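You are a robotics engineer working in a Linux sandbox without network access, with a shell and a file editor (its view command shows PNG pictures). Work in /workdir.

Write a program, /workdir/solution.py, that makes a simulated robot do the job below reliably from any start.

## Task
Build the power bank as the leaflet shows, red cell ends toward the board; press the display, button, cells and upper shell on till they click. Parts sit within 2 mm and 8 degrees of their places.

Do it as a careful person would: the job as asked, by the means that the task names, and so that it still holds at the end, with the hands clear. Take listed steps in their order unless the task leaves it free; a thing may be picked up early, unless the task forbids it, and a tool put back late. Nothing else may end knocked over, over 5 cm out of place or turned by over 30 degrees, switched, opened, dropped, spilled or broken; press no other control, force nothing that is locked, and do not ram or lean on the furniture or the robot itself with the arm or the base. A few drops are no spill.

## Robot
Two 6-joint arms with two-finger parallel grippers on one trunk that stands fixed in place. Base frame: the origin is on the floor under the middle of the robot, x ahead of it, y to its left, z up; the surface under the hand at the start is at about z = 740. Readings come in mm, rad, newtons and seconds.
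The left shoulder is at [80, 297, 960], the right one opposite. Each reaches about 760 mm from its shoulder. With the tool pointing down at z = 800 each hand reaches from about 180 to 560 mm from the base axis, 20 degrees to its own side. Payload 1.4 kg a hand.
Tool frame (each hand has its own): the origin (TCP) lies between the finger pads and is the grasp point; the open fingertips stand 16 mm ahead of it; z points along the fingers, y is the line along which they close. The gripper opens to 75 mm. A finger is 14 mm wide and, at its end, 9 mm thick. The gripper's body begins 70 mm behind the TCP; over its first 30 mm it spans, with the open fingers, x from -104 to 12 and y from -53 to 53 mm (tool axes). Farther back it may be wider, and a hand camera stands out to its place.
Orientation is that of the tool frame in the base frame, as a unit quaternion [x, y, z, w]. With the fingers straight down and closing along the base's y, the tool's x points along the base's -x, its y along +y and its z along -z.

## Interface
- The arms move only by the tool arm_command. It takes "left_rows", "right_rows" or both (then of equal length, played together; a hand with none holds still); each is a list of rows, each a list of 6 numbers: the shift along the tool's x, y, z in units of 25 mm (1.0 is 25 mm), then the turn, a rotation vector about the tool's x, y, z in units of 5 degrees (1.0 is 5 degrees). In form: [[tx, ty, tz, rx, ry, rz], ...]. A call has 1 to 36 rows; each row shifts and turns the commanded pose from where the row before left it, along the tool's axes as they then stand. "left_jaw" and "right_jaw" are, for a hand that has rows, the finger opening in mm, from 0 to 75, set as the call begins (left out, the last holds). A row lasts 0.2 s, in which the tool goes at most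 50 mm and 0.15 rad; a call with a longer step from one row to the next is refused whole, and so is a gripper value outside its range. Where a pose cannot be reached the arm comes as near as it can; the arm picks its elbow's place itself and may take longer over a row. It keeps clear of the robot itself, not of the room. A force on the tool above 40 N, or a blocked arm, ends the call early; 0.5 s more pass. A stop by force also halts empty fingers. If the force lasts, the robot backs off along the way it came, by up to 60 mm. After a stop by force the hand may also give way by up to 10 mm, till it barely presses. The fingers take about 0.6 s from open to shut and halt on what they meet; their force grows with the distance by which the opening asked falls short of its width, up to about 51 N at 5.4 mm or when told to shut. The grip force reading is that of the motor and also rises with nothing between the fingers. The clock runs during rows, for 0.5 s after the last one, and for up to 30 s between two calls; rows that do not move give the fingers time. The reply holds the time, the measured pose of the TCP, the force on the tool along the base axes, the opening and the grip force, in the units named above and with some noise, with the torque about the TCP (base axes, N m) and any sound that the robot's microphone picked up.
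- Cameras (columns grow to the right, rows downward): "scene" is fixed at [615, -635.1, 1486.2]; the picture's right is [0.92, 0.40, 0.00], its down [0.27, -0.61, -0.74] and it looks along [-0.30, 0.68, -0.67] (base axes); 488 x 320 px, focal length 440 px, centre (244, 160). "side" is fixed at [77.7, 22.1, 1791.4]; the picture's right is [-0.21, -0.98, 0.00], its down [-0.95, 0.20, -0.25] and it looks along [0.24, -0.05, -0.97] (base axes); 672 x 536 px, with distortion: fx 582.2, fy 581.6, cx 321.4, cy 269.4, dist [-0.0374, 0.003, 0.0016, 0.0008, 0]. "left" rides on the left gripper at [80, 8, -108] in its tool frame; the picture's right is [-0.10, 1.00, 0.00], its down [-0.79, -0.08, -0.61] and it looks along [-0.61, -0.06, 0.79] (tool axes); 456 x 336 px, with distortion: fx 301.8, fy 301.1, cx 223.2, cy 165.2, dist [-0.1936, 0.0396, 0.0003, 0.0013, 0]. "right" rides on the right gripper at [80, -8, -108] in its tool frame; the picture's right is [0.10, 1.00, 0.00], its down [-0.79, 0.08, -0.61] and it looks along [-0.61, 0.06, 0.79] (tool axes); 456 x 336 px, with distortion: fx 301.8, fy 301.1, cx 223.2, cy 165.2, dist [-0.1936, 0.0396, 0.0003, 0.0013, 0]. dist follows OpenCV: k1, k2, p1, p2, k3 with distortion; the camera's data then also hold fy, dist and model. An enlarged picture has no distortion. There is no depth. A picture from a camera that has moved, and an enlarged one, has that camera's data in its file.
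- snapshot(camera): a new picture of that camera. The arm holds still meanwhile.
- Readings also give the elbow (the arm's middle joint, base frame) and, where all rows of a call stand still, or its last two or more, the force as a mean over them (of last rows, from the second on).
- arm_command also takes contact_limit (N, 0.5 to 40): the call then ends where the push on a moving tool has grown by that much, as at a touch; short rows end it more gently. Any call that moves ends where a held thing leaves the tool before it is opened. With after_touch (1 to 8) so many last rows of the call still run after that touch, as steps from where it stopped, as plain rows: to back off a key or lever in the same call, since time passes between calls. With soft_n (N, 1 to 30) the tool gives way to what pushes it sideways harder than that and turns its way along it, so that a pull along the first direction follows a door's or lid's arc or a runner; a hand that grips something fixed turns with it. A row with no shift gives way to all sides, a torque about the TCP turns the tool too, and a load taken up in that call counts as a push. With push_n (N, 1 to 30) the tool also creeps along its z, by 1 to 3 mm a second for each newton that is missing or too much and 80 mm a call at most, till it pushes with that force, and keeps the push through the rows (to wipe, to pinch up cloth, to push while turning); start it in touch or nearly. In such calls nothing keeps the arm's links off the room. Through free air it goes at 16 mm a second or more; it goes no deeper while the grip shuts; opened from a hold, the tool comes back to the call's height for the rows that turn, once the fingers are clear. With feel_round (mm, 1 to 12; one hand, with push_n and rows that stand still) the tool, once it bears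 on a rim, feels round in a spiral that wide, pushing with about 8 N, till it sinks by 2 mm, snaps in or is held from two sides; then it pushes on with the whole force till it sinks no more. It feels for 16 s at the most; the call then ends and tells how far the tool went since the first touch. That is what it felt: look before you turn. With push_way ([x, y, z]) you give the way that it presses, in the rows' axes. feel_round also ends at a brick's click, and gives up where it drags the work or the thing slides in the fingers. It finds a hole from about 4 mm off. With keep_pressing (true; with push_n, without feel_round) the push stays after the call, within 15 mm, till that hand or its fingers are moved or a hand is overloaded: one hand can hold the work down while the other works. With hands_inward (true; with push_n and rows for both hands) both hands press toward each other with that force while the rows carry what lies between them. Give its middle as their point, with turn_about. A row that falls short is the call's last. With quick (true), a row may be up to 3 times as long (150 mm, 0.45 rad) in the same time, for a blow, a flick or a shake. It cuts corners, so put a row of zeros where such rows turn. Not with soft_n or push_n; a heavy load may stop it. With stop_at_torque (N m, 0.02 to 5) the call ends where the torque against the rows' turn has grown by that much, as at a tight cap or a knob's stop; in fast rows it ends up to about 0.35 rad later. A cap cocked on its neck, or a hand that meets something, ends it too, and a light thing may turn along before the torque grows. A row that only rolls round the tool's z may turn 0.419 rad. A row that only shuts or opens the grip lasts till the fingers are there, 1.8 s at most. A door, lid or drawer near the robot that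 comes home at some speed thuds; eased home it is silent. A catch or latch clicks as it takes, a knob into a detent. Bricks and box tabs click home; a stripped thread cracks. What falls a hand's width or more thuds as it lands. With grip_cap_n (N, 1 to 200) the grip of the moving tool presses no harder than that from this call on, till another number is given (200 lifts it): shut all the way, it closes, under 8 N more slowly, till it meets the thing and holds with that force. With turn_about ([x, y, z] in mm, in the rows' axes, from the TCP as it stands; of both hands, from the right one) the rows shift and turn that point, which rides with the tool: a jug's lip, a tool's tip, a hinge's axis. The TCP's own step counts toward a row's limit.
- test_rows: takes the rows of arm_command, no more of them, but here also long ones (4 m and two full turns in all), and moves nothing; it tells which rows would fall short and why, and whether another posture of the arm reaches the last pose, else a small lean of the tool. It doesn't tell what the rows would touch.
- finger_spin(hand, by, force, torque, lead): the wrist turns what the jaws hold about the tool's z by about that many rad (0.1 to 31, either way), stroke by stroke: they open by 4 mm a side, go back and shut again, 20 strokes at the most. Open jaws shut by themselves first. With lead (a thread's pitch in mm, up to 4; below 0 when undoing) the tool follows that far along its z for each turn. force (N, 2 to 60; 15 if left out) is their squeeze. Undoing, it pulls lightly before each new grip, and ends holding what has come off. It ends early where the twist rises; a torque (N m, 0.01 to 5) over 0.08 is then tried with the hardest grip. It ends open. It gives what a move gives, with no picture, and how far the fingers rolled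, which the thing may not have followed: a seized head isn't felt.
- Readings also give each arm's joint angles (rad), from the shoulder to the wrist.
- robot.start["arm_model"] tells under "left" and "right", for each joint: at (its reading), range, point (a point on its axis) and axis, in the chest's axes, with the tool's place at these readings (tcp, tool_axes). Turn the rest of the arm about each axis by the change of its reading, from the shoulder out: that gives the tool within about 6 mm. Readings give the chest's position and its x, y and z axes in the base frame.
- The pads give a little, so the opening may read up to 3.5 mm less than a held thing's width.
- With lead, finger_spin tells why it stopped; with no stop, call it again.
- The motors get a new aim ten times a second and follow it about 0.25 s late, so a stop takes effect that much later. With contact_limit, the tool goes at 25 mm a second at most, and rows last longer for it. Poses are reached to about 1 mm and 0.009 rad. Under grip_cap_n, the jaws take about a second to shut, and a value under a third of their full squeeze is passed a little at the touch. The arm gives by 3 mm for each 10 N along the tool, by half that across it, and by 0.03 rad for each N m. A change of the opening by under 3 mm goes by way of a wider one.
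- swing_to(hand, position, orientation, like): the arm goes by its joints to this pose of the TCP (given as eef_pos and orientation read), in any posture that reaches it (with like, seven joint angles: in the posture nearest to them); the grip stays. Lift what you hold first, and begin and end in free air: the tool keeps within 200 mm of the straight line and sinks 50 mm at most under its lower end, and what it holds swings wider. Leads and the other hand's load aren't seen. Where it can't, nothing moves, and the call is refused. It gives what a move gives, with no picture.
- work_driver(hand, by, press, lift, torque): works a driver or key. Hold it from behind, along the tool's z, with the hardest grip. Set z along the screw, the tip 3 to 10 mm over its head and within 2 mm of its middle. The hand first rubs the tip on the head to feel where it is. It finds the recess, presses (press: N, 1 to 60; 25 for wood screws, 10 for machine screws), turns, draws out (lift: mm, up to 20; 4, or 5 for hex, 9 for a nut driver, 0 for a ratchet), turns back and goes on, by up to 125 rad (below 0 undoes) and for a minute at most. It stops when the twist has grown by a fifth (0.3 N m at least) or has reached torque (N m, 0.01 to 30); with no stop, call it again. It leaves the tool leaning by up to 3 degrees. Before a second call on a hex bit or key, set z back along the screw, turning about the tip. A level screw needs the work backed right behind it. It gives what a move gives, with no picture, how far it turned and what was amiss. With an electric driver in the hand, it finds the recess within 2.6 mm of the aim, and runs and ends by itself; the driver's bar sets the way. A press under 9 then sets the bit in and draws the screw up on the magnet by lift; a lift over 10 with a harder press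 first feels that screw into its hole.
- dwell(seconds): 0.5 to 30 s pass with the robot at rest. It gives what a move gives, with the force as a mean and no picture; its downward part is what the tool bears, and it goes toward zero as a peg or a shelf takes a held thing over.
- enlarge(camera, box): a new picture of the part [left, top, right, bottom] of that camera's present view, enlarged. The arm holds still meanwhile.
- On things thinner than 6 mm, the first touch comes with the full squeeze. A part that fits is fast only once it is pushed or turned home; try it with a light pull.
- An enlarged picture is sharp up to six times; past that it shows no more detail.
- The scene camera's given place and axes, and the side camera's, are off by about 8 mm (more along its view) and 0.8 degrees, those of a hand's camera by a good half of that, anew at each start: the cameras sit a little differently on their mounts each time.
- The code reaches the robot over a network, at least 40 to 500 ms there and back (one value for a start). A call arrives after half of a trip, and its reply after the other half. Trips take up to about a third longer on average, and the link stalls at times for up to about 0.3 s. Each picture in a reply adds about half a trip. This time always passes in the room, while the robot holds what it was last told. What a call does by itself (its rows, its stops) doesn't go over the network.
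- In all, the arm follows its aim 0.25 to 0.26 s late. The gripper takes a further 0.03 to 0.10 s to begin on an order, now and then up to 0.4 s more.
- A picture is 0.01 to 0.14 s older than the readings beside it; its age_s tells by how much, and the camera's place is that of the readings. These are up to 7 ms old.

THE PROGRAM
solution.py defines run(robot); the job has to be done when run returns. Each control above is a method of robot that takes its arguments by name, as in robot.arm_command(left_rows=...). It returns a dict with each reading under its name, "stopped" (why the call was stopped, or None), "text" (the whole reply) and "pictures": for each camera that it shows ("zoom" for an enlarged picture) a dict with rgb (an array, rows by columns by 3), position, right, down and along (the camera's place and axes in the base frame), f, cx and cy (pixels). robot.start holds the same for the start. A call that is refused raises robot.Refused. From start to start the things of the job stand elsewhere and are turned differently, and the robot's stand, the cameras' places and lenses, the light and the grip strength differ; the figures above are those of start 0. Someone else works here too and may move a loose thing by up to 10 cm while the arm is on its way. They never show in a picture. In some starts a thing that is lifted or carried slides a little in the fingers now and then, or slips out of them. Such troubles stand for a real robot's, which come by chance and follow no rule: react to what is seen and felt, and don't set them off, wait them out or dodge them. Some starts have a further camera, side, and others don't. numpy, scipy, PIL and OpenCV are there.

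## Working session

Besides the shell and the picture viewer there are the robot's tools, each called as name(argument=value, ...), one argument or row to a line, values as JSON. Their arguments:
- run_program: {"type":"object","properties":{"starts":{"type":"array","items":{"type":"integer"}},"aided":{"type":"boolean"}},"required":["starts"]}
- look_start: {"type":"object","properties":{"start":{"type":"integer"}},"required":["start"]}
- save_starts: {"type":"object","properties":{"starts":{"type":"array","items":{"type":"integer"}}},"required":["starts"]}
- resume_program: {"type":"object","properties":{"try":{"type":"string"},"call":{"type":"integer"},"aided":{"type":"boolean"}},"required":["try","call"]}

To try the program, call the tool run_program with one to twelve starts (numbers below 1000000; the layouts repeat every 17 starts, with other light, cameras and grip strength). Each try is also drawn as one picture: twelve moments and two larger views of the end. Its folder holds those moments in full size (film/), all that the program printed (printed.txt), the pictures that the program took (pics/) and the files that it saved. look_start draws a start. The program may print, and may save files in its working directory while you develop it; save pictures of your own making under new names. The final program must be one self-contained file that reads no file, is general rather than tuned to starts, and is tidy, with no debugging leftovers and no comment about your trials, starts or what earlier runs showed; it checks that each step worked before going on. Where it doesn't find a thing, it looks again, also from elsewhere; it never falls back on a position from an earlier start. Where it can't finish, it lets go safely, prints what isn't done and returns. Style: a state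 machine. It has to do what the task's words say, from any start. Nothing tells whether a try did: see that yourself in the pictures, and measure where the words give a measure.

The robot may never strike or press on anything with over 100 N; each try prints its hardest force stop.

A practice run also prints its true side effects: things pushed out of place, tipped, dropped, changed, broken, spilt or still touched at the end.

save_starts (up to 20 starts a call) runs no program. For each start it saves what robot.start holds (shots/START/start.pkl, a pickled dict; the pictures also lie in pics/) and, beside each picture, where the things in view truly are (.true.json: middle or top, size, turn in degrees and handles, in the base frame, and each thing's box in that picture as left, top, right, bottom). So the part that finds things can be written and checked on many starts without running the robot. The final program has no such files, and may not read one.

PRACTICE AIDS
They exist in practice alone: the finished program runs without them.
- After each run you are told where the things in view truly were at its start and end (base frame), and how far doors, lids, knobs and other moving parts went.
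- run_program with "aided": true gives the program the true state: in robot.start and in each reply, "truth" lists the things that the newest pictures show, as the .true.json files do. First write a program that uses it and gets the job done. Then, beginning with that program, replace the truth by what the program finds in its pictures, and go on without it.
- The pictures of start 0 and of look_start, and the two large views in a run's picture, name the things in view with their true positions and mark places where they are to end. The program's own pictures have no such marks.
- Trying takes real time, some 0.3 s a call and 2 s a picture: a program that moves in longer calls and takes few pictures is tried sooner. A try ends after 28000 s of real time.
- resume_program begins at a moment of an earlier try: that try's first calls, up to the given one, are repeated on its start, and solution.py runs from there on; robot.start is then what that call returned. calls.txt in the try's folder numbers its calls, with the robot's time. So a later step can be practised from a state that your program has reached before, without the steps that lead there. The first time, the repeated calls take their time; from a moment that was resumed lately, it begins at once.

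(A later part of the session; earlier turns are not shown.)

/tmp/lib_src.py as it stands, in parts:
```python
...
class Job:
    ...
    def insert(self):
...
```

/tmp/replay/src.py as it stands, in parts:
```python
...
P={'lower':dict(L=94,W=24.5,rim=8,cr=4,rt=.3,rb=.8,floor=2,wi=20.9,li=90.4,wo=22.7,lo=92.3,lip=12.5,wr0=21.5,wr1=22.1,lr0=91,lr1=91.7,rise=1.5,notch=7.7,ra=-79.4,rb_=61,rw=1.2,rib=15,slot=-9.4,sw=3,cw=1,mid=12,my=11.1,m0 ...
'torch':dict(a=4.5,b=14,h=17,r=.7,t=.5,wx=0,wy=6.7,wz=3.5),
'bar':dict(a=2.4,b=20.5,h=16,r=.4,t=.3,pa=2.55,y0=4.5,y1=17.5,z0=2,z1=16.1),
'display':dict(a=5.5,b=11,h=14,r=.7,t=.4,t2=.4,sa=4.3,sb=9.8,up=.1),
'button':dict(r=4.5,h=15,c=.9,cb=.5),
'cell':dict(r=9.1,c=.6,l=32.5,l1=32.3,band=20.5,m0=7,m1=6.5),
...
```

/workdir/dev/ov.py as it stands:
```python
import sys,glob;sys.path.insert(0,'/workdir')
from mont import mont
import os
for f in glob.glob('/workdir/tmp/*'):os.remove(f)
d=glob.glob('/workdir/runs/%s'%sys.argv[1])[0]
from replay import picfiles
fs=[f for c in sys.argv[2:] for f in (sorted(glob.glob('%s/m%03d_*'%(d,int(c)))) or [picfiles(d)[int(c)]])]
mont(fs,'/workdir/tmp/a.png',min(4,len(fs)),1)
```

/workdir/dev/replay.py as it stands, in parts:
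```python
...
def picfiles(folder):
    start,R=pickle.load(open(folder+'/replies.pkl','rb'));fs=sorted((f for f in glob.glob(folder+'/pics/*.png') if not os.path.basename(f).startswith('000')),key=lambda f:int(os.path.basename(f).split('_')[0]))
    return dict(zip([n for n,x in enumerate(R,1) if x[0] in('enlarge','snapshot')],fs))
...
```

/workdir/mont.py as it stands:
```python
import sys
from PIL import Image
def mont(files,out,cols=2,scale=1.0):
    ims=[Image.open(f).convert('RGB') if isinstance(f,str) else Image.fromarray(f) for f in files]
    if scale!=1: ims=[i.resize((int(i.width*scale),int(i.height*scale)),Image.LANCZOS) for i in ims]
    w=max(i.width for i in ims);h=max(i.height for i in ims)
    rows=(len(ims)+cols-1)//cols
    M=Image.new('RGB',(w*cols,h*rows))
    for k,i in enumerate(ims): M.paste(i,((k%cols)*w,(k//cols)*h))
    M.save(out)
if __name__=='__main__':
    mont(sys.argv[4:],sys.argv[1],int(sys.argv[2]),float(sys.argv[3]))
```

run_program(
  starts=[136,141,143,144,149,151,152,174],
)

```text
start 136: the program ran to its end; ended at 2065 s after 949 calls; force stops 0; side effects: none; picture: runs/029_start136/film.png
truly, at the start (base frame, mm): white lower shell middle [291.0, -83.0, 747.0], turned -114.0 degrees; black contact bar middle [553.0, 36.0, 744.0], turned 0.0 degrees; yellow torch module middle [435.0, 43.0, 751.0], turned 63.0 degrees; green charger board middle [380.0, 233.0, 746.0], turned -154.0 degrees; blue charge display middle [491.0, -74.0, 750.0], turned 47.0 degrees; red button cap middle [223.0, 167.0, 748.0], turned -58.0 degrees; purple cell middle [290.0, 221.0, 749.0], turned 165.0 degrees; purple cell middle [381.0, 158.0, 751.0], turned -175.0 degrees; purple cell middle [511.0, 203.0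, 752.0], turned -150.0 degrees; purple cell middle [272.0, 325.0, 749.0], turned -97.0 degrees; grey upper shell middle [329.0, 409.0, 748.0], turned -6.0 degrees; red test lead middle [320.0, -360.0, 743.0]; red banana plug middle [430.0, -392.0, 745.0], turned -90.0 degrees; black banana plug middle [430.0, -458.0, 745.0], turned -90.0 degrees; red banana plug middle [430.0, -328.0, 745.0], turned -90.0 degrees
truly, at the end (base frame, mm): white lower shell middle [287.0, -80.0, 747.0], turned -113.0 degrees; black contact bar middle [290.0, -71.0, 750.0], turned 66.0 degrees; yellow torch module middle [320.0, -1.0, 751.0], turned -113.0 degrees; green charger board middle [257.0, -149.0, 749.0], turned -113.0 degrees; blue charge display middle [253.0, -140.0, 754.0], turned -114.0 degrees; red button cap middle [272.0, -148.0, 757.0], turned -129.0 degrees; purple cell middle [266.0, -100.0, 752.0], turned -113.0 degrees; purple cell middle [315.0, -43.0, 752.0], turned -113.0 degrees; purple cell middle [287.0, -109.0, 752.0], turned -113.0 degrees; purple cell middle [295.0, -34.0, 752.0], turned -113.0 degrees; grey upper shell middle [287.0, -80.0, 755.0], turned -113.0 degrees; red test lead middle [320.0, -360.0, 743.0]; red banana plug middle [430.0, -328.0, 745.0], turned -90.0 degrees; red banana plug middle [430.0, -392.0, 745.0], turned -90.0 degrees
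Interrupted: the left arm was stopped: stopped in row 9 (left hand): the held thing left the tool; the commanded pose is now the measured one
Interrupted: the right arm was stopped: stopped in row 7 (right hand): the held thing left the tool; the commanded pose is now the measured one
The power bank is built.

start 141: the program ran to its end; ended at 1451 s after 581 calls; force stops 0; side effects: none; picture: runs/029_start141/film.png
truly, at the start (base frame, mm): white lower shell middle [339.0, 1.0, 747.0], turned 75.0 degrees; black contact bar middle [260.0, -150.0, 748.0], turned -30.0 degrees; yellow torch module middle [539.0, -29.0, 751.0], turned -134.0 degrees; green charger board middle [388.0, -184.0, 751.0], turned -36.0 degrees; blue charge display middle [650.0, 51.0, 750.0], turned 99.0 degrees; red button cap middle [280.0, -266.0, 748.0], turned -46.0 degrees; purple cell middle [478.0, -177.0, 752.0], turned -71.0 degrees; purple cell middle [412.0, 132.0, 749.0], turned 76.0 degrees; purple cell middle [492.0, -110.0, 752.0], turned -47.0 degrees; purple cell middle [491.0, -306.0, 749.0], turned 137.0 degrees; grey upper shell middle [565.0, 208.0, 748.0], turned 45.0 degrees; red banana plug middle [213.0, -324.0, 745.0], turned -135.0 degrees; red test lead middle [113.0, -269.0, 743.0]; red banana plug middle [168.0, -369.0, 745.0], turned -135.0 degrees
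truly, at the end (base frame, mm): white lower shell middle [351.0, -1.0, 747.0], turned 77.0 degrees; black contact bar middle [349.0, -10.0, 750.0], turned -103.0 degrees; yellow torch module middle [332.0, -84.0, 751.0], turned 77.0 degrees; green charger board middle [369.0, 73.0, 749.0], turned 77.0 degrees; blue charge display middle [374.0, 65.0, 754.0], turned 77.0 degrees; red button cap middle [355.0, 69.0, 757.0], turned 27.0 degrees; purple cell middle [330.0, -43.0, 752.0], turned 77.0 degrees; purple cell middle [351.0, -48.0, 752.0], turned 76.0 degrees; purple cell middle [368.0, 22.0, 752.0], turned 77.0 degrees; purple cell middle [346.0, 27.0, 752.0], turned 77.0 degrees; grey upper shell middle [351.0, -1.0, 755.0], turned 77.0 degrees; red banana plug middle [213.0, -324.0, 745.0], turned -135.0 degrees; red banana plug middle [168.0, -369.0, 745.0], turned -135.0 degrees
The power bank is built.

start 143: the program ran to its end; ended at 1968 s after 835 calls; force stops 0; side effects: none; picture: runs/029_start143/film.png
truly, at the start (base frame, mm): white lower shell middle [465.0, 50.0, 747.0], turned 136.0 degrees; black contact bar middle [347.0, -94.0, 748.0], turned -102.0 degrees; yellow torch module middle [321.0, -12.0, 748.0], turned 81.0 degrees; green charger board middle [383.0, 15.0, 744.0], turned -40.0 degrees; blue charge display middle [383.0, -263.0, 750.0], turned 126.0 degrees; red button cap middle [349.0, -393.0, 748.0], turned -60.0 degrees; purple cell middle [566.0, 40.0, 751.0], turned 119.0 degrees; purple cell middle [285.0, -176.0, 749.0], turned -12.0 degrees; purple cell middle [500.0, -141.0, 752.0], turned -65.0 degrees; purple cell middle [698.0, 142.0, 749.0], turned -49.0 degrees; grey upper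 shell middle [555.0, 165.0, 748.0], turned 43.0 degrees; red banana plug middle [213.0, -394.0, 745.0], turned -135.0 degrees; red test lead middle [113.0, -340.0, 743.0]; red banana plug middle [168.0, -440.0, 745.0], turned -135.0 degrees; leaflet middle [759.0, -259.0, 873.0], turned -148.0 degrees
truly, at the end (base frame, mm): white lower shell middle [469.0, 51.0, 747.0], turned 136.0 degrees; black contact bar middle [476.0, 44.0, 750.0], turned -44.0 degrees; yellow torch module middle [531.0, -8.0, 751.0], turned 136.0 degrees; green charger board middle [415.0, 104.0, 749.0], turned 136.0 degrees; blue charge display middle [425.0, 104.0, 754.0], turned 137.0 degrees; red button cap middle [411.0, 90.0, 757.0], turned 78.0 degrees; purple cell middle [509.0, 28.0, 752.0], turned 136.0 degrees; purple cell middle [458.0, 78.0, 752.0], turned 136.0 degrees; purple cell middle [494.0, 12.0, 752.0], turned 136.0 degrees; purple cell middle [442.0, 62.0, 752.0], turned 136.0 degrees; grey upper shell middle [469.0, 51.0, 755.0], turned 136.0 degrees; red banana plug middle [213.0, -394.0, 745.0], turned -135.0 degrees
Interrupted: the left arm was stopped: stopped in row 7 (left hand): the held thing left the tool; the commanded pose is now the measured one
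The power bank is built.

start 144: the program ran to its end; ended at 2517 s after 1053 calls; force stops 0; side effects: none; picture: runs/029_start144/film.png
truly, at the start (base frame, mm): white lower shell middle [281.0, 8.0, 747.0], turned 138.0 degrees; black contact bar middle [430.0, 59.0, 751.0], turned -163.0 degrees; yellow torch module middle [487.0, 1.0, 751.0], turned -129.0 degrees; green charger board middle [275.0, -132.0, 744.0], turned 92.0 degrees; blue charge display middle [549.0, -37.0, 749.0], turned 136.0 degrees; red button cap middle [548.0, 22.0, 744.0], turned 92.0 degrees; purple cell middle [328.0, 174.0, 749.0], turned 116.0 degrees; purple cell middle [224.0, 181.0, 749.0], turned 68.0 degrees; purple cell middle [528.0, 177.0, 752.0], turned 120.0 degrees; purple cell middle [457.0, 354.0, 749.0], turned 80.0 degrees; grey upper shell middle [322.0, 347.0, 748.0], turned 146.0 degrees; red banana plug middle [430.0, -442.0, 745.0], turned -90.0 degrees; red test lead middle [320.0, -410.0, 743.0]; black banana plug middle [430.0, -508.0, 745.0], turned -90.0 degrees; red banana plug middle [430.0, -378.0, 745.0], turned -90.0 degrees; wiring chart middle [774.0, -610.0, 873.0], turned -90.0 degrees
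truly, at the end (base frame, mm): white lower shell middle [397.0, -226.0, 747.0], turned 162.0 degrees; black contact bar middle [406.0, -229.0, 750.0], turned 162.0 degrees; yellow torch module middle [479.0, -253.0, 751.0], turned 162.0 degrees; green charger board middle [325.0, -203.0, 749.0], turned 162.0 degrees; blue charge display middle [334.0, -198.0, 754.0], turned 163.0 degrees; red button cap middle [328.0, -217.0, 757.0], turned -3.0 degrees; purple cell middle [444.0, -230.0, 752.0], turned 162.0 degrees; purple cell middle [368.0, -228.0, 752.0], turned 162.0 degrees; purple cell middle [375.0, -207.0, 752.0], turned 162.0 degrees; purple cell middle [437.0, -251.0, 752.0], turned 162.0 degrees; grey upper shell middle [397.0, -226.0, 755.0], turned 162.0 degrees; red test lead middle [320.0, -410.0, 743.0]; red banana plug middle [430.0, -378.0, 745.0], turned -90.0 degrees
Interrupted: the left arm was stopped: stopped in row 8 (left hand): the held thing left the tool; the commanded pose is now the measured one
Interrupted: the left arm was stopped: stopped in row 7 (left hand): the held thing left the tool; the commanded pose is now the measured one
Interrupted: the right arm was stopped: stopped in row 9 (right hand): the held thing left the tool; the commanded pose is now the measured one
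The power bank is built.

start 149: the program ran to its end; ended at 458 s after 306 calls; force stops 0; side effects: none; picture: runs/029_start149/film.png
truly, at the start (base frame, mm): white lower shell middle [328.0, -134.0, 747.0], turned -136.0 degrees; black contact bar middle [263.0, -94.0, 748.0], turned 160.0 degrees; yellow torch module middle [478.0, -199.0, 751.0], turned 49.0 degrees; green charger board middle [225.0, -345.0, 744.0], turned -104.0 degrees; blue charge display middle [450.0, -160.0, 750.0], turned -73.0 degrees; red button cap middle [589.0, -104.0, 751.0], turned 24.0 degrees; purple cell middle [508.0, -27.0, 751.0], turned 172.0 degrees; purple cell middle [202.0, -213.0, 749.0], turned -127.0 degrees; purple cell middle [383.0, 34.0, 749.0], turned 139.0 degrees; purple cell middle [288.0, -220.0, 749.0], turned 44.0 degrees; grey upper shell middle [581.0, 121.0, 748.0], turned 14.0 degrees; leaflet middle [593.0, -398.0, 873.0], turned -150.0 degrees
truly, at the end (base frame, mm): white lower shell middle [325.0, -135.0, 747.0], turned -136.0 degrees; black contact bar middle [332.0, -129.0, 750.0], turned 44.0 degrees; yellow torch module middle [387.0, -76.0, 751.0], turned -136.0 degrees; green charger board middle [225.0, -350.0, 744.0], turned -104.0 degrees; blue charge display middle [450.0, -160.0, 750.0], turned -73.0 degrees; red button cap middle [589.0, -104.0, 751.0], turned 24.0 degrees; purple cell middle [508.0, -27.0, 751.0], turned 172.0 degrees; purple cell middle [202.0, -213.0, 749.0], turned -127.0 degrees; purple cell middle [383.0, 34.0, 749.0], turned 139.0 degrees; purple cell middle [287.0, -219.0, 749.0], turned 44.0 degrees; grey upper shell middle [581.0, 121.0, 748.0], turned 14.0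 degrees
Interrupted: the right arm finds no way
Interrupted: the right arm finds no way
Interrupted: the right arm finds no way
Interrupted: the right arm finds no way
Interrupted: the right arm finds no way
Interrupted: the right arm finds no way
Interrupted: the right arm finds no way
Interrupted: the right arm finds no way
Interrupted: the right arm finds no way
Interrupted: the right arm finds no way
Interrupted: the right arm finds no way
Interrupted: the right arm finds no way
Interrupted: the right arm finds no way
Not done, as the arms are stopped again and again. Still to be fitted: board, display, button, cell, cell, cell, cell, upper shell.

start 151: the program ran to its end; ended at 1556 s after 741 calls; force stops 0; side effects: none; picture: runs/029_start151/film.png
truly, at the start (base frame, mm): white lower shell middle [491.0, 150.0, 747.0], turned 85.0 degrees; black contact bar middle [704.0, -41.0, 750.0], turned -45.0 degrees; yellow torch module middle [489.0, 2.0, 748.0], turned -134.0 degrees; green charger board middle [606.0, 48.0, 747.0], turned -80.0 degrees; blue charge display middle [595.0, 143.0, 750.0], turned 130.0 degrees; red button cap middle [639.0, 111.0, 751.0], turned -109.0 degrees; purple cell middle [547.0, 432.0, 749.0], turned -97.0 degrees; purple cell middle [503.0, -78.0, 749.0], turned -13.0 degrees; purple cell middle [393.0, 276.0, 749.0], turned 41.0 degrees; purple cell middle [409.0, 191.0, 749.0], turned 74.0 degrees; grey upper shell middle [412.0, 425.0, 748.0], turned 118.0 degrees; red test lead middle [470.0, -310.0, 743.0]; red banana plug middle [580.0, -342.0, 745.0], turned -90.0 degrees; black banana plug middle [580.0, -408.0, 745.0], turned -90.0 degrees; red banana plug middle [580.0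, -278.0, 745.0], turned -90.0 degrees
truly, at the end (base frame, mm): white lower shell middle [489.0, 144.0, 747.0], turned 84.0 degrees; black contact bar middle [489.0, 135.0, 750.0], turned 84.0 degrees; yellow torch module middle [482.0, 59.0, 751.0], turned 85.0 degrees; green charger board middle [497.0, 220.0, 749.0], turned 84.0 degrees; blue charge display middle [504.0, 212.0, 754.0], turned 84.0 degrees; red button cap middle [484.0, 214.0, 757.0], turned 21.0 degrees; purple cell middle [503.0, 169.0, 752.0], turned 84.0 degrees; purple cell middle [481.0, 172.0, 752.0], turned 84.0 degrees; purple cell middle [496.0, 98.0, 752.0], turned 84.0 degrees; purple cell middle [474.0, 100.0, 752.0], turned 84.0 degrees; grey upper shell middle [489.0, 144.0, 755.0], turned 84.0 degrees
The power bank is built.

start 152: the program ran to its end; ended at 2177 s after 1020 calls; force stops 0; side effects: pb cell is still touched; picture: runs/029_start152/film.png
truly, at the start (base frame, mm): white lower shell middle [275.0, -23.0, 747.0], turned -101.0 degrees; black contact bar middle [421.0, -160.0, 742.0], turned 79.0 degrees; yellow torch module middle [203.0, 141.0, 748.0], turned 102.0 degrees; green charger board middle [533.0, 82.0, 744.0], turned -164.0 degrees; blue charge display middle [494.0, 185.0, 749.0], turned -108.0 degrees; red button cap middle [249.0, 158.0, 748.0], turned -49.0 degrees; purple cell middle [462.0, 87.0, 752.0], turned 79.0 degrees; purple cell middle [305.0, -156.0, 749.0], turned -165.0 degrees; purple cell middle [273.0, 145.0, 749.0], turned 107.0 degrees; purple cell middle [484.0, -199.0, 749.0], turned 2.0 degrees; grey upper shell middle [300.0, 327.0, 748.0], turned 44.0 degrees; red banana plug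 middle [380.0, -328.0, 745.0], turned -90.0 degrees; red test lead middle [270.0, -360.0, 743.0]; leaflet middle [682.0, 43.0, 873.0], turned -91.0 degrees; red banana plug middle [380.0, -392.0, 745.0], turned -90.0 degrees
truly, at the end (base frame, mm): white lower shell middle [281.0, 50.0, 747.0], turned -104.0 degrees; black contact bar middle [284.0, 59.0, 750.0], turned 75.0 degrees; yellow torch module middle [302.0, 133.0, 751.0], turned -104.0 degrees; green charger board middle [262.0, -24.0, 749.0], turned -104.0 degrees; blue charge display middle [257.0, -15.0, 754.0], turned -103.0 degrees; red button cap middle [277.0, -20.0, 757.0], turned 3.0 degrees; purple cell middle [264.0, 27.0, 752.0], turned -104.0 degrees; purple cell middle [282.0, 97.0, 752.0], turned -104.0 degrees; purple cell middle [303.0, 91.0, 752.0], turned -104.0 degrees; purple cell middle [79.0, 109.0, 149.0], turned -15.0 degrees; grey upper shell middle [300.0, 327.0, 748.0], turned 44.0 degrees; red banana plug middle [380.0, -328.0, 745.0], turned -90.0 degrees; red test lead middle [270.0, -360.0, 743.0]; red banana plug middle [380.0, -392.0, 745.0], turned -90.0 degrees; black banana plug middle [380.0, -458.0, 745.0], turned -90.0 degrees
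Not done, as the cell was not found. Still to be fitted: cell, upper shell.

start 174: the program ran to its end; ended at 1828 s after 735 calls; force stops 0; side effects: none; picture: runs/029_start174/film.png
truly, at the start (base frame, mm): white lower shell middle [429.0, 41.0, 747.0], turned -131.0 degrees; black contact bar middle [477.0, -11.0, 751.0], turned 106.0 degrees; yellow torch module middle [300.0, -179.0, 748.0], turned 48.0 degrees; green charger board middle [458.0, -85.0, 747.0], turned -76.0 degrees; blue charge display middle [649.0, -68.0, 747.0], turned 169.0 degrees; red button cap middle [360.0, -63.0, 748.0], turned 35.0 degrees; purple cell middle [503.0, 203.0, 749.0], turned 100.0 degrees; purple cell middle [700.0, 50.0, 752.0], turned 51.0 degrees; purple cell middle [588.0, -96.0, 752.0], turned -108.0 degrees; purple cell middle [273.0, -24.0, 749.0], turned 87.0 degrees; grey upper shell middle [657.0, 209.0, 748.0], turned 147.0 degrees; red banana plug middle [168.0, -369.0, 745.0], turned -135.0 degrees; red banana plug middle [213.0, -324.0, 745.0], turned -135.0 degrees; wiring chart middle [292.0, -731.0, 873.0], turned -135.0 degrees; red test lead middle [113.0, -269.0, 743.0]
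truly, at the end (base frame, mm): white lower shell middle [425.0, 35.0, 747.0], turned -132.0 degrees; black contact bar middle [431.0, 42.0, 750.0], turned -132.0 degrees; yellow torch module middle [482.0, 98.0, 751.0], turned -132.0 degrees; green charger board middle [374.0, -21.0, 749.0], turned -132.0 degrees; blue charge display middle [374.0, -11.0, 754.0], turned -132.0 degrees; red button cap middle [388.0, -25.0, 757.0], turned 119.0 degrees; purple cell middle [463.0, 61.0, 752.0], turned -132.0 degrees; purple cell middle [415.0, 8.0, 752.0], turned -132.0 degrees; purple cell middle [398.0, 23.0, 752.0], turned -132.0 degrees; purple cell middle [447.0, 76.0, 752.0], turned -132.0 degrees; grey upper shell middle [425.0, 35.0, 755.0], turned -132.0 degrees; red banana plug middle [213.0, -324.0, 745.0], turned -135.0 degrees; red banana plug middle [168.0, -369.0, 745.0], turned -135.0 degrees
The power bank is built.
```

```bash
cd /workdir; python3 dev/s.py '029_start149' | cut -c1-200;  python3 dev/s.py '029_start152' | cut -c1-200; grep -n "REPLY" runs/029_start149/notes.txt | cut -c1-330 | head -14
```

```text
== 029_start149  are stopped again and again. Still to be fitted: board, display, button, cell, cell, cell, cell, upper shell.
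111 torc R0 2: a1 g(-2,0,0) a3 D1(-0.9,-0.2) I=0.55 
143 cont R1 2: a2 g(1,0,2) a3 D-1(0.4,0.3) I=0.64 
171 boar R19~ 12: <None ["right hand would fall short: row 22, 26 (row 22: the> <None ["right hand would fall short: row 22, 26 (row 22: the> <None ["right hand would fall short: row 22, 26 (row 22: t
179 boar R17~ 14: <None ["right hand would fall short: row 20, 22, 24 (row 20:> <None ["right hand would fall short: row 20, 22, 24 (row 20:> <None ["right hand would fall short: row 20, 22, 24 (row 2
187 boar R31~ 17: a1 g(1,-1,-2) 
202 boar R19~ 17: <None ["right hand would fall short: row 18, 19, 20, 21, 23,> <None ["right hand would fall short: row 20, 21, 25 (row 20:> <None ["right hand would fall short: row 19, 20, 21, 23, 2
210 boar R17~ 19: <None ["right hand would fall short: row 21, 22, 23, 24, 25,> <None ["right hand would fall short: row 24, 25, 27, 29 (row> <None ["right hand would fall short: row 22, 23, 24, 25, 2
218 boar R19~ 22: <None ["right hand would fall short: row 17, 18, 19, 20, 21,> <None ["right hand would fall short: row 19, 20, 21, 25 (row> <None ["right hand would fall short: row 20, 21, 23, 25 (r
226 boar R17~ 24: <None ["right hand would fall short: row 21, 22, 23, 24, 25,> <None ["right hand would fall short: row 24, 25, 27, 29 (row> <None ["right hand would fall short: row 22, 23, 24, 25, 2
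234 boar R19~ 27: <None ["right hand would fall short: row 16, 17, 18, 19, 20,> <None ["right hand would fall short: row 19, 20, 21, 25 (row> <None ["right hand would fall short: row 20, 21, 25 (row 2
242 boar R17~ 29: <None ["right hand would fall short: row 21, 22, 23, 24, 25,> <None ["right hand would fall short: row 24, 25, 29 (row 24:> <None ["right hand would fall short: row 22, 23, 24, 25, 2
250 boar R33~ 32: a2 g(-3,-0,-1) 
264 boar Rr~ 21: <None ["right hand would fall short: row 17, 18, 19, 20, 21,> <None ["right hand would fall short: row 20, 21, 22, 23, 26 (> <None ["right hand would fall short: row 18, 19, 20, 21, 2
272 boar Rr~ 21: <None ["right hand would fall short: row 17, 18, 19, 20, 21,> <None ["right hand would fall short: row 18, 19, 20, 21, 22 (> <None ["right hand would fall short: row 20, 21, 22, 23, 2
280 boar Rr~ 21: <None ["right hand would fall short: row 18, 19, 20, 21, 22 (> <None ["right hand would fall short: row 18, 19, 20, 21, 22,> <None ["right hand would fall short: row 12, 13, 14, 15, 1
288 boar Rr~ 21: <None ["right hand would fall short: row 18, 19, 20, 21, 22 (> <None ["right hand would fall short: row 18, 19, 20, 21, 22,> <None ["right hand would fall short: row 20, 21, 22, 23, 2
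296 boar Rr~ 21: <None ["right hand would fall short: row 18, 19, 20, 21, 22 (> <None ["right hand would fall short: row 18, 19, 20, 21, 22,> <None ["right hand would fall short: row 12, 13, 14, 15, 1
== 029_start152 Not done, as the cell was not found. Still to be fitted: cell, upper shell.
85 torc L14~ 26: a2 g(-2,-2,0) aside 
116 torc L1 2: a2 g(-1,-2,0) a1 D0(-0.4,0.4) I=0.37 
143 cont R105~ 12: a4 g(-2,0,2) aside 
176 cont R7 2: a3 g(0,2,-0) a7 D-1(0.0,-0.5) I=0.62 
214 boar R13~ 7: a2 g(-1,-0,1) aside 
242 boar R1 2: a1 g(-3,2,0) a2 D0(-0.3,-0.7) I=0.46 
267 disp L6 7: a4 g(1,-1,0) a3 D1(1.0,0.1) P1 I=0.59 a2 ! F0 I=1.10 
324 cell L1~ 7: a3 g(-3,0,-1) aside 
348 butt L1 6: a1 g(1,-0,0) a6 D0(0.8,0.4) ! P-1 I=0.30 
385 cell R1 2: a2 g(-1,1,2) a2 D-0(0.1,0.5) I=1.14 a1 ! F-1 I=0.97 
422 cell L0 2: a2 g(-1,2,-0) a2 D0(-0.4,0.7) I=0.70 a2 ! F-0 I=0.10 
459 cell L0 4: a1 g(-0,2,0) a6 D0(0.4,0.2) I=9.85 
496 lowe L0~ 8: a3 g(-0,-1,2) aside 
525 cell R1 2: ?cel 
533 lowe L0~ 8: a3 g(1,-1,1) aside 
564 cell R1 2: ?cel 
570 cell R2~ 6: a2 g(1,1,0) aside 
593 cell R1 2: a2 g(-1,2,-0) a6 aside 
633 cell R1 2: a2 g(2,-0,1) a2 ! D12(-2.5,-0.7) I=11.05 
670 lowe L0~ 8: a2 g(-0,0,-0) <None ['heard: thud']> aside 
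698 cell R1 2: ?cel
158:172 REPLY None ["right hand would fall short: row 22, 26 (row 22: the arm would meet the robot's body; short by 8.0 mm and 0.105 rad; no clear posture reaches the last"]
159:173 REPLY None ["right hand would fall short: row 22, 26 (row 22: the arm would meet the robot's body; short by 17.0 mm and 0.07 rad; no clear posture reaches the last"]
160:174 REPLY None ["right hand would fall short: row 22, 26 (row 22: the arm would meet the robot's body; short by 18.0 mm and 0.07 rad; no clear posture reaches the last"]
161:175 REPLY None ["right hand would fall short: row 22, 23, 27 (row 22: the arm would meet the robot's body; short by 3.0 mm and 0.017 rad; no clear posture reaches the "]
162:176 REPLY None ["right hand would fall short: row 24, 28 (row 24: the arm would meet the robot's body; short by 21.0 mm and 0.035 rad; no clear posture reaches the las"]
163:177 REPLY None ["right hand would fall short: row 24, 28 (row 24: the arm would meet the robot's body; short by 24.0 mm and 0.035 rad; no clear posture reaches the las"]
165:180 REPLY None ["right hand would fall short: row 20, 22, 24 (row 20: the arm would meet the robot's body; short by 8.0 mm and 0.105 rad; no clear posture reaches the "]
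166:181 REPLY None ["right hand would fall short: row 20, 22, 24 (row 20: the arm would meet the robot's body; short by 15.0 mm and 0.052 rad; no clear posture reaches the"]
167:182 REPLY None ["right hand would fall short: row 20, 22, 24 (row 20: the arm would meet the robot's body; short by 22.0 mm and 0.087 rad; no clear posture reaches the"]
168:183 REPLY None ["right hand would fall short: row 22, 26 (row 22: the arm would meet the robot's body; short by 16.0 mm and 0.035 rad; no clear posture reaches the las"]
169:184 REPLY None ["right hand would fall short: row 21, 23, 25 (row 21: the arm would meet the robot's body; short by 18.0 mm and 0.052 rad; no clear posture reaches the"]
170:185 REPLY None ["right hand would fall short: row 22, 26 (row 22: the arm would meet the robot's body; short by 18.0 mm and 0.035 rad; no clear posture reaches the las"]
179:203 REPLY None ["right hand would fall short: row 18, 19, 20, 21, 23, 25 (row 18: the arm would meet the robot's body; short by 1.0 mm and 0.087 rad; no clear posture "]
180:204 REPLY None ["right hand would fall short: row 20, 21, 25 (row 20: the arm would meet the robot's body; short by 13.0 mm and 0.087 rad; no clear posture reaches the"]
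```

```bash
cd /workdir; for s in 136 143 144; do python3 dev/s.py "029_start$s" | cut -c1-170; done
```

```text
== 029_start136 right hand): the held thing left the tool; the commanded pose is now the measured one | The power bank is built.
104 torc L6 2: a1 g(-1,0,1) a5 D0(2.6,1.4) I=0.42 
138 cont L90~ 17: 
141 cont L90~ 17: a1 g(-0,-0,1) aside 
167 cont R100~ 10: a1 g(3,0,-3) 
183 cont R100~ 13: a3 g(1,0,-5) 
200 cont R109~ 15: a2 g(-1,-0,-2) aside 
230 cont R100~ 10: a3 g(2,2,-1) ?con aside 
260 cont R100~ 10: a1 g(3,-1,-2) 
273 cont R100~ 13: a1 g(2,-1,-3) 
286 cont R109~ 15: a2 g(-0,-2,-2) aside 
313 cont R100~ 10: a3 g(1,-2,-1) aside 
345 cont R1 2: a1 g(-1,-0,0) a5 D0(-3.1,1.7) I=0.43 
375 boar L19~ 6: a2 g(1,-0,0) aside 
406 boar R1 2: a1 g(0,-1,1) a6 D4(-2.1,1.7) a3 D0(-0.1,1.7) I=0.89 
450 disp R1 5: a2 g(0,-3,1) a4 D-0(-1.7,0.1) ! P-1 I=0.94 
483 butt L10~ 8: a3 g(0,-0,0) aside 
510 butt R1 3: a1 g(-0,-1,-0) a3 D0(-1.4,1.2) ! P-1 I=0.56 
541 cell L0 2: a3 g(1,-0,-0) a3 D-0(1.7,-0.6) I=1.91 a1 ! F-0 I=1.82 
582 cell L1~ 6: a2 g(-1,-1,0) aside 
605 cell L0 2: a2 g(-1,2,0) a5 D0(0.6,-0.4) I=1.28 a2 ! F0 I=1.67 
647 cell L3~ 6: a2 g(1,1,3) <stopped in row 9 (left hand): the held thing left the tool;> 
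666 cell L1~ 6: a3 g(-2,-1,1) aside 
691 cell R1 2: a3 g(1,1,3) <stopped in row 7 (right hand): the held thing left the tool;> 
715 cell L53~ 6: a3 g(3,0,2) aside 
743 cell R1 2: a2 g(1,1,2) a3 D-0(-0.2,0.7) I=1.11 ! a3 F-1 I=0.72 
781 cell L55~ 7: a1 g(0,0,4) aside 
804 cell R1 2: a3 g(-1,-1,1) a2 D-0(-0.6,-0.3) I=0.43 a2 ! F-0 I=0.68 
851 uppe L0 2: a2 g(-1,2,0) a2 aside 
886 uppe L0 2: a1 g(-2,2,0) a7 D6(0.9,1.9) P5 a3 D5(1.0,1.5) ! P1 I=3.95
== 029_start143 (left hand): the held thing left the tool; the commanded pose is now the measured one | The power bank is built.
93 torc L11 8: a2 g(2,-4,2) a3 D0(-0.1,-0.2) I=0.44 
123 cont L2 5: a2 g(-0,-1,1) a12 D0(1.2,-0.5) I=0.58 
171 boar R0~ 6: a2 g(-0,-0,-1) aside 
198 boar L1 2: a3 g(-1,-0,0) a7 D0(1.8,0.3) I=0.69 
240 disp R0~ 6: a1 g(-2,-1,-0) aside 
266 disp L1 2: a2 g(0,-1,0) a2 D0(-1.0,-0.7) ! P-1 I=1.25 
298 butt R6~ 6: a2 g(4,1,3) aside 
327 butt L1 2: a2 g(-2,-1,1) a3 D-1(1.2,-0.0) ! P-2 I=0.64 
361 cell L5 9: a2 g(1,0,3) a2 D-1(-0.4,-0.2) I=0.95 a5 ! F1 I=0.49 
404 cell R0~ 11: a3 g(-0,0,2) aside 
439 cell L5 7: a2 g(1,-1,1) aside 
465 cell L5 7: a3 g(0,2,2) <stopped in row 7 (left hand): the held thing left the tool;> 
487 cell L5 7: a3 g(1,-2,-1) aside 
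515 cell L5 7: a2 g(2,3,-1) a6 D-2(-0.6,0.5) I=1.27 a4 ! F0 I=0.40 
562 cell R8~ 7: a3 g(0,0,0) aside 
596 cell L1 3: a2 g(-4,-2,2) a2 D1(-2.0,-0.8) I=0.79 a6 ! F1 I=0.57 
641 cell Lr~ 12: a1 g(1,-0,-1) aside 
666 cell L1 3: a2 g(-0,-3,3) a2 D-1(-0.4,1.0) I=0.58 a7 ! F1 I=0.34 
713 uppe L4~ 9: a2 g(1,2,2) aside 
741 uppe L3 5: a5 g(-0,2,4) a6 D1(-2.9,-1.7) P-0 I=7.90 
797 uppe L3 5: a2 g(1,-0,3) a5 D1(-0.5,-2.6) ! P-0 I=2.37
== 029_start144 right hand): the held thing left the tool; the commanded pose is now the measured one | The power bank is built.
84 lowe R47~ 8: a2 g(1,0,-1) aside 
112 torc R11~ 6: a2 g(-1,0,2) aside 
141 torc R0 2: a3 g(1,0,-0) a3 D-0(-1.0,1.9) I=0.41 
173 cont L61~ 6: ?con 
180 cont L3~ 6: ?con 
194 cont R0 2: a2 g(-1,1,1) a2 D-1(1.0,0.1) I=0.62 
224 boar R0~ 6: a2 g(-1,-0,0) aside 
251 boar R1 2: a2 g(-1,3,0) a3 D0(1.1,-0.5) I=0.71 
281 disp L67~ 9: a1 g(-2,-1,2) aside 
306 disp R0 2: a1 g(2,2,1) a2 D-0(0.0,0.0) P-1 I=0.36 a3 ! F-0 I=0.81 
347 butt L36~ 16: a2 g(-1,-2,1) aside 
377 butt R46~ 10: a2 g(2,-1,-2) aside 
405 butt R0 2: a2 g(-1,1,-0) a3 D0(-0.0,-0.0) ! P-1 I=0.23 
435 cell L1~ 6: a2 g(-2,0,2) aside 
463 cell R1 2: a2 g(1,-1,2) a4 D0(0.4,-0.2) I=9.84 
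497 cell R3 4: a1 g(4,0,-0) a5 D0(-3.0,-1.0) I=0.70 a3 ! F0 I=0.89 
538 cell L53~ 6: a2 g(1,0,0) aside 
568 cell R1 2: a1 g(2,1,4) aside 
598 cell R1 2: a2 g(-2,1,-1) aside 
627 cell R1 2: a3 g(3,-0,0) a3 D0(-0.9,0.0) I=1.27 a3 ! F0 I=0.37 
673 cell L11~ 7: a1 g(0,0,-0) aside 
698 cell R1 2: a2 g(-0,1,0) a2 D-1(-0.1,-0.8) I=0.93 a4 ! F0 I=0.80 
740 cell L58~ 8: a2 g(0,-0,-0) <stopped in row 8 (left hand): the held thing left the tool;> 
761 cell L8~ 7: a3 g(0,-1,-0) <stopped in row 7 (left hand): the held thing left the tool;> 
783 cell L0~ 6: a1 g(0,1,2) aside 
809 cell R1 2: a4 g(1,1,-0) a3 D1(-2.2,-2.1) I=1.84 a3 ! F-1 I=0.76 
860 uppe L53~ 6: a2 g(-1,-1,2) aside 
885 uppe R1 2: a2 g(-1,0,-0) aside 
921 uppe R1 2: a3 g(-0,-1,-0) <stopped in row 9 (right hand): the held thing left the tool;> 
960 uppe R1 36: a1 g(-1,1,-13) 
971 uppe R1 39: a1 g(1,0,-7) 
983 uppe R103~ 32: a3 g(-2,1,-1) aside 
1019 uppe R1 2: a1 g(1,-0,0) a5 D0(-0.2,-1.6) ! P-0 I=2.63
```

```bash
cd /workdir; cat dev/n.sh; sh dev/n.sh 029_start152 480 700 170 | grep -v "align\|see lower" | head -90
```

```text
#!/bin/bash
# n.sh run from to : notes without the detail lines
grep -v "  see\|  rec\|THING" /workdir/runs/$1/notes.txt | awk -v a=${2:-0} -v b=${3:-99999} '$1>=a && $1<=b' | cut -c1-${4:-150}
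480 in hand [-0.2, 0.1, 0.0] [-0.2, 0.2, -0.1] 4
482 in hand [-0.2, 0.1, 0.1] [-0.2, 0.2, -0.1] 4
484 in hand [-0.3, 0.1, 0.2] [-0.2, 0.0, -0.1] 4
486 in hand [-0.3, 0.1, 0.3] [-0.3, -0.0, -0.1] 4
488 in hand [-0.3, 0.1, 1.7] [-0.3, -0.2, -0.1] 4
491 down 0.29 [0.4 0.2 4.3 | 0.2 -0.3 -0.0] 2.50 False
496 INSPECT cell 9.85 [1.3 -0.1 3.5 | 0.0 13.3 0.3] False
496 MOVE lower shell left 0 False 8.00
508 at grip [-0.1 -1.0 1.8 | 0.1 -0.0 0.2]
509 width 47.90
512 in hand [-0.6, 0.0, -2.4] [0.3, 0.0, -0.1] 
515 in hand [-0.6, 0.0, -2.5] [0.3, -0.1, -0.1] 
525 set aside True [-2.0 -1.2 0.0 | -0.0 -0.1 -0.2]
525 MOVE cell right 1 True 2.05
530 UNSEEN cell 0.00 0 [0.0 -0.0 -0.0 | -0.0 -0.0 0.0]
533 MOVE lower shell left 0 False 8.00
547 at grip [0.9 -0.9 0.9 | 0.1 0.1 -0.2]
548 width 48.40
550 in hand [-0.5, -0.0, -1.5] [0.0, -0.2, 0.1] 
553 in hand [-0.6, 0.0, -1.5] [0.0, -0.2, 0.1] 
564 set aside True [-3.3 -2.3 0.1 | -0.1 -0.1 -0.3]
564 MOVE cell right 1 True 2.00
569 UNSEEN cell 0.00 0 [-0.0 0.0 0.0 | 0.0 0.0 -0.0]
570 MOVE cell right 2 False 6.12
580 at grip [1.4 1.4 0.5 | -0.3 0.2 -0.0]
581 width 17.40
583 in hand [-0.7, 0.0, 0.3] [0.1, -0.4, 0.1] 
586 in hand [-1.0, 0.0, 0.5] [0.1, -0.7, 0.0] 
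593 set aside True [-0.8 -2.1 -0.0 | 0.0 0.1 0.3]
593 MOVE cell right 1 True 2.00
602 at grip [-1.1 2.0 -0.4 | -0.1 0.0 0.1]
603 width 17.80
605 in hand [-0.7, 0.0, 1.3] [0.1, -0.8, 0.0] 4
610 in hand [-0.7, 0.0, 1.4] [0.2, -0.8, 0.1] 4
612 in hand [-0.7, -0.0, 1.5] [0.2, -0.8, 0.1] 4
614 in hand [-0.7, -0.0, 1.5] [0.3, -0.7, 0.1] 4
616 in hand [-0.7, 0.0, 1.5] [0.3, -0.7, 0.1] 4
618 in hand [-0.7, -0.0, 1.5] [0.4, -0.7, 0.1] 4
620 in hand [-0.6, -0.0, 1.6] [0.4, -0.7, 0.2] 4
622 in hand [-0.8, 0.0, 5.8] [0.5, -3.8, 0.3] 4
623 in hand [-0.7, 0.0, 6.2] [0.5, -3.8, 0.4] 4
626 in hand [-0.7, 0.0, 6.2] [0.5, -3.9, 0.3] 4
633 set aside True [1.0 -2.1 -0.0 | 0.0 0.1 0.3]
633 MOVE cell right 1 True 2.00
643 at grip [1.9 -0.5 1.1 | 0.2 -0.0 -0.2]
644 width 17.40
646 in hand [3.0, -0.0, -0.7] [0.0, -0.5, 0.1] 4
651 in hand [2.8, -0.1, -0.6] [-0.1, -0.6, 0.3] 4
653 in hand [2.8, -0.2, -0.5] [-0.1, -0.7, 0.3] 4
654 REPLY None ['heard: snap']
654 down 12.07 [-2.5 -0.7 16.1 | 0.1 0.4 -0.1] 5.40 True
658 INSPECT cell 11.05 [-3.5 -0.3 12.5 | 0.0 2.1 -0.3] True
670 MOVE lower shell left 0 False 8.00
681 at grip [-0.1 0.4 -0.5 | -0.4 -0.2 -0.1]
682 width 47.80
685 in hand [0.2, -0.0, -0.4] [0.4, 0.2, 0.1] 
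688 in hand [0.3, -0.0, -0.5] [0.6, 0.2, 0.1] 
696 REPLY None ['heard: thud']
698 set aside True [-4.3 2.2 0.0 | -0.0 -0.0 1.4]
698 MOVE cell right 1 True 2.00
```

```bash
cd /workdir; rm -f tmp/*; cd dev; python3 ov.py 029_start152 489 495 496 531 532 533 && ls ../tmp; ls ../runs/029_start152/m49* ../runs/029_start152/m48*
```

```text
../runs/029_start152/m480_188_cel.jpg
../runs/029_start152/m480_189_low.jpg
../runs/029_start152/m482_190_cel.jpg
../runs/029_start152/m482_191_low.jpg
../runs/029_start152/m484_192_cel.jpg
../runs/029_start152/m484_193_low.jpg
../runs/029_start152/m486_194_cel.jpg
../runs/029_start152/m486_195_low.jpg
../runs/029_start152/m488_196_cel.jpg
../runs/029_start152/m488_197_low.jpg
../runs/029_start152/m496_198_low.jpg
../runs/029_start152/m496_199_cel.jpg
../runs/029_start152/m499_200_low.jpgTraceback (most recent call last):
  File "/workdir/dev/ov.py", line 7, in <module>
    fs=[f for c in sys.argv[2:] for f in (sorted(glob.glob('%s/m%03d_*'%(d,int(c)))) or [picfiles(d)[int(c)]])]
                                                                                         ~~~~~~~~~~~^^^^^^^^
KeyError: 489
```

```bash
cd /workdir; rm -f tmp/*; cd dev; python3 - <<'E'
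import sys,glob;sys.path.insert(0,'/workdir')
from mont import mont
from replay import picfiles
d='/workdir/runs/029_start152';P=picfiles(d)
print([c for c in P if 486<c<700])
near=lambda c:P[min(P,key=lambda k:abs(k-c))]
mont([near(c) for c in (488,496,499,515,525,531,553,564,570,653,658,659,673,688,698,704)],'/workdir/tmp/a.png',4,1)
E
sh dev/n.sh 2>/dev/null; awk '$1>=496 && $1<=572' ../runs/029_start152/notes.txt | grep -v align | cut -c1-140 | grep "rec\|UNSEEN\|MOVE\|see cell"
```

```text
[488, 496, 499, 501, 503, 505, 512, 515, 525, 530, 531, 532, 533, 538, 540, 542, 544, 550, 553, 564, 569, 570, 573, 575, 577, 583, 586, 593, 596, 598, 600, 605, 608, 610, 612, 614, 616, 618, 620, 622, 623, 626, 633, 636, 638, 640, 646, 649, 651, 653, 658, 662, 663, 666, 669, 670, 675, 677, 679, 685, 688, 698]
496   see cell 0.90 82 [1.1 -0.1 3.9 | 0.0 13.5 0.3]
496 MOVE lower shell left 0 False 8.00
499   rec lower shell True 0.73 0.82 320 0.71 [274.9, -26.8, 752.9] [-0.0, -0.0, -1.0]
525   rec lower shell True 0.72 0.77 303 0.77 [277.5, 102.3, 752.6] [-0.0, -0.0, -1.0]
525 MOVE cell right 1 True 2.05
530 UNSEEN cell 0.00 0 [0.0 -0.0 -0.0 | -0.0 -0.0 0.0]
530   rec cell False -1.00 0.00 0 0.00 [-0.1, 0.0, 0.0] [-0.0, -0.0, -1.0]
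533   rec cell True 0.69 0.87 58 1.00 [258.6, 77.9, 754.9] [-0.0, -0.0, -1.0]
533   rec cell* True 0.71 1.00 67 1.00 [258.2, 77.0, 754.5] [-0.0, -0.0, -1.0]
533   see cell 1.00 67 [-1.3 -0.7 -1.6 | 1.1 -0.4 -0.2]
533 MOVE lower shell left 0 False 8.00
538   rec lower shell True 0.70 0.80 287 0.80 [276.2, 102.1, 752.5] [-0.0, -0.0, -1.0]
564   rec lower shell True 0.74 0.81 318 0.77 [278.8, -78.0, 752.8] [-0.0, -0.0, -1.0]
564 MOVE cell right 1 True 2.00
569 UNSEEN cell 0.00 0 [-0.0 0.0 0.0 | 0.0 0.0 -0.0]
569   rec cell False -1.00 0.00 0 0.00 [-0.1, 0.0, 0.0] [-0.0, -0.0, -1.0]
570 MOVE cell right 2 False 6.12
```

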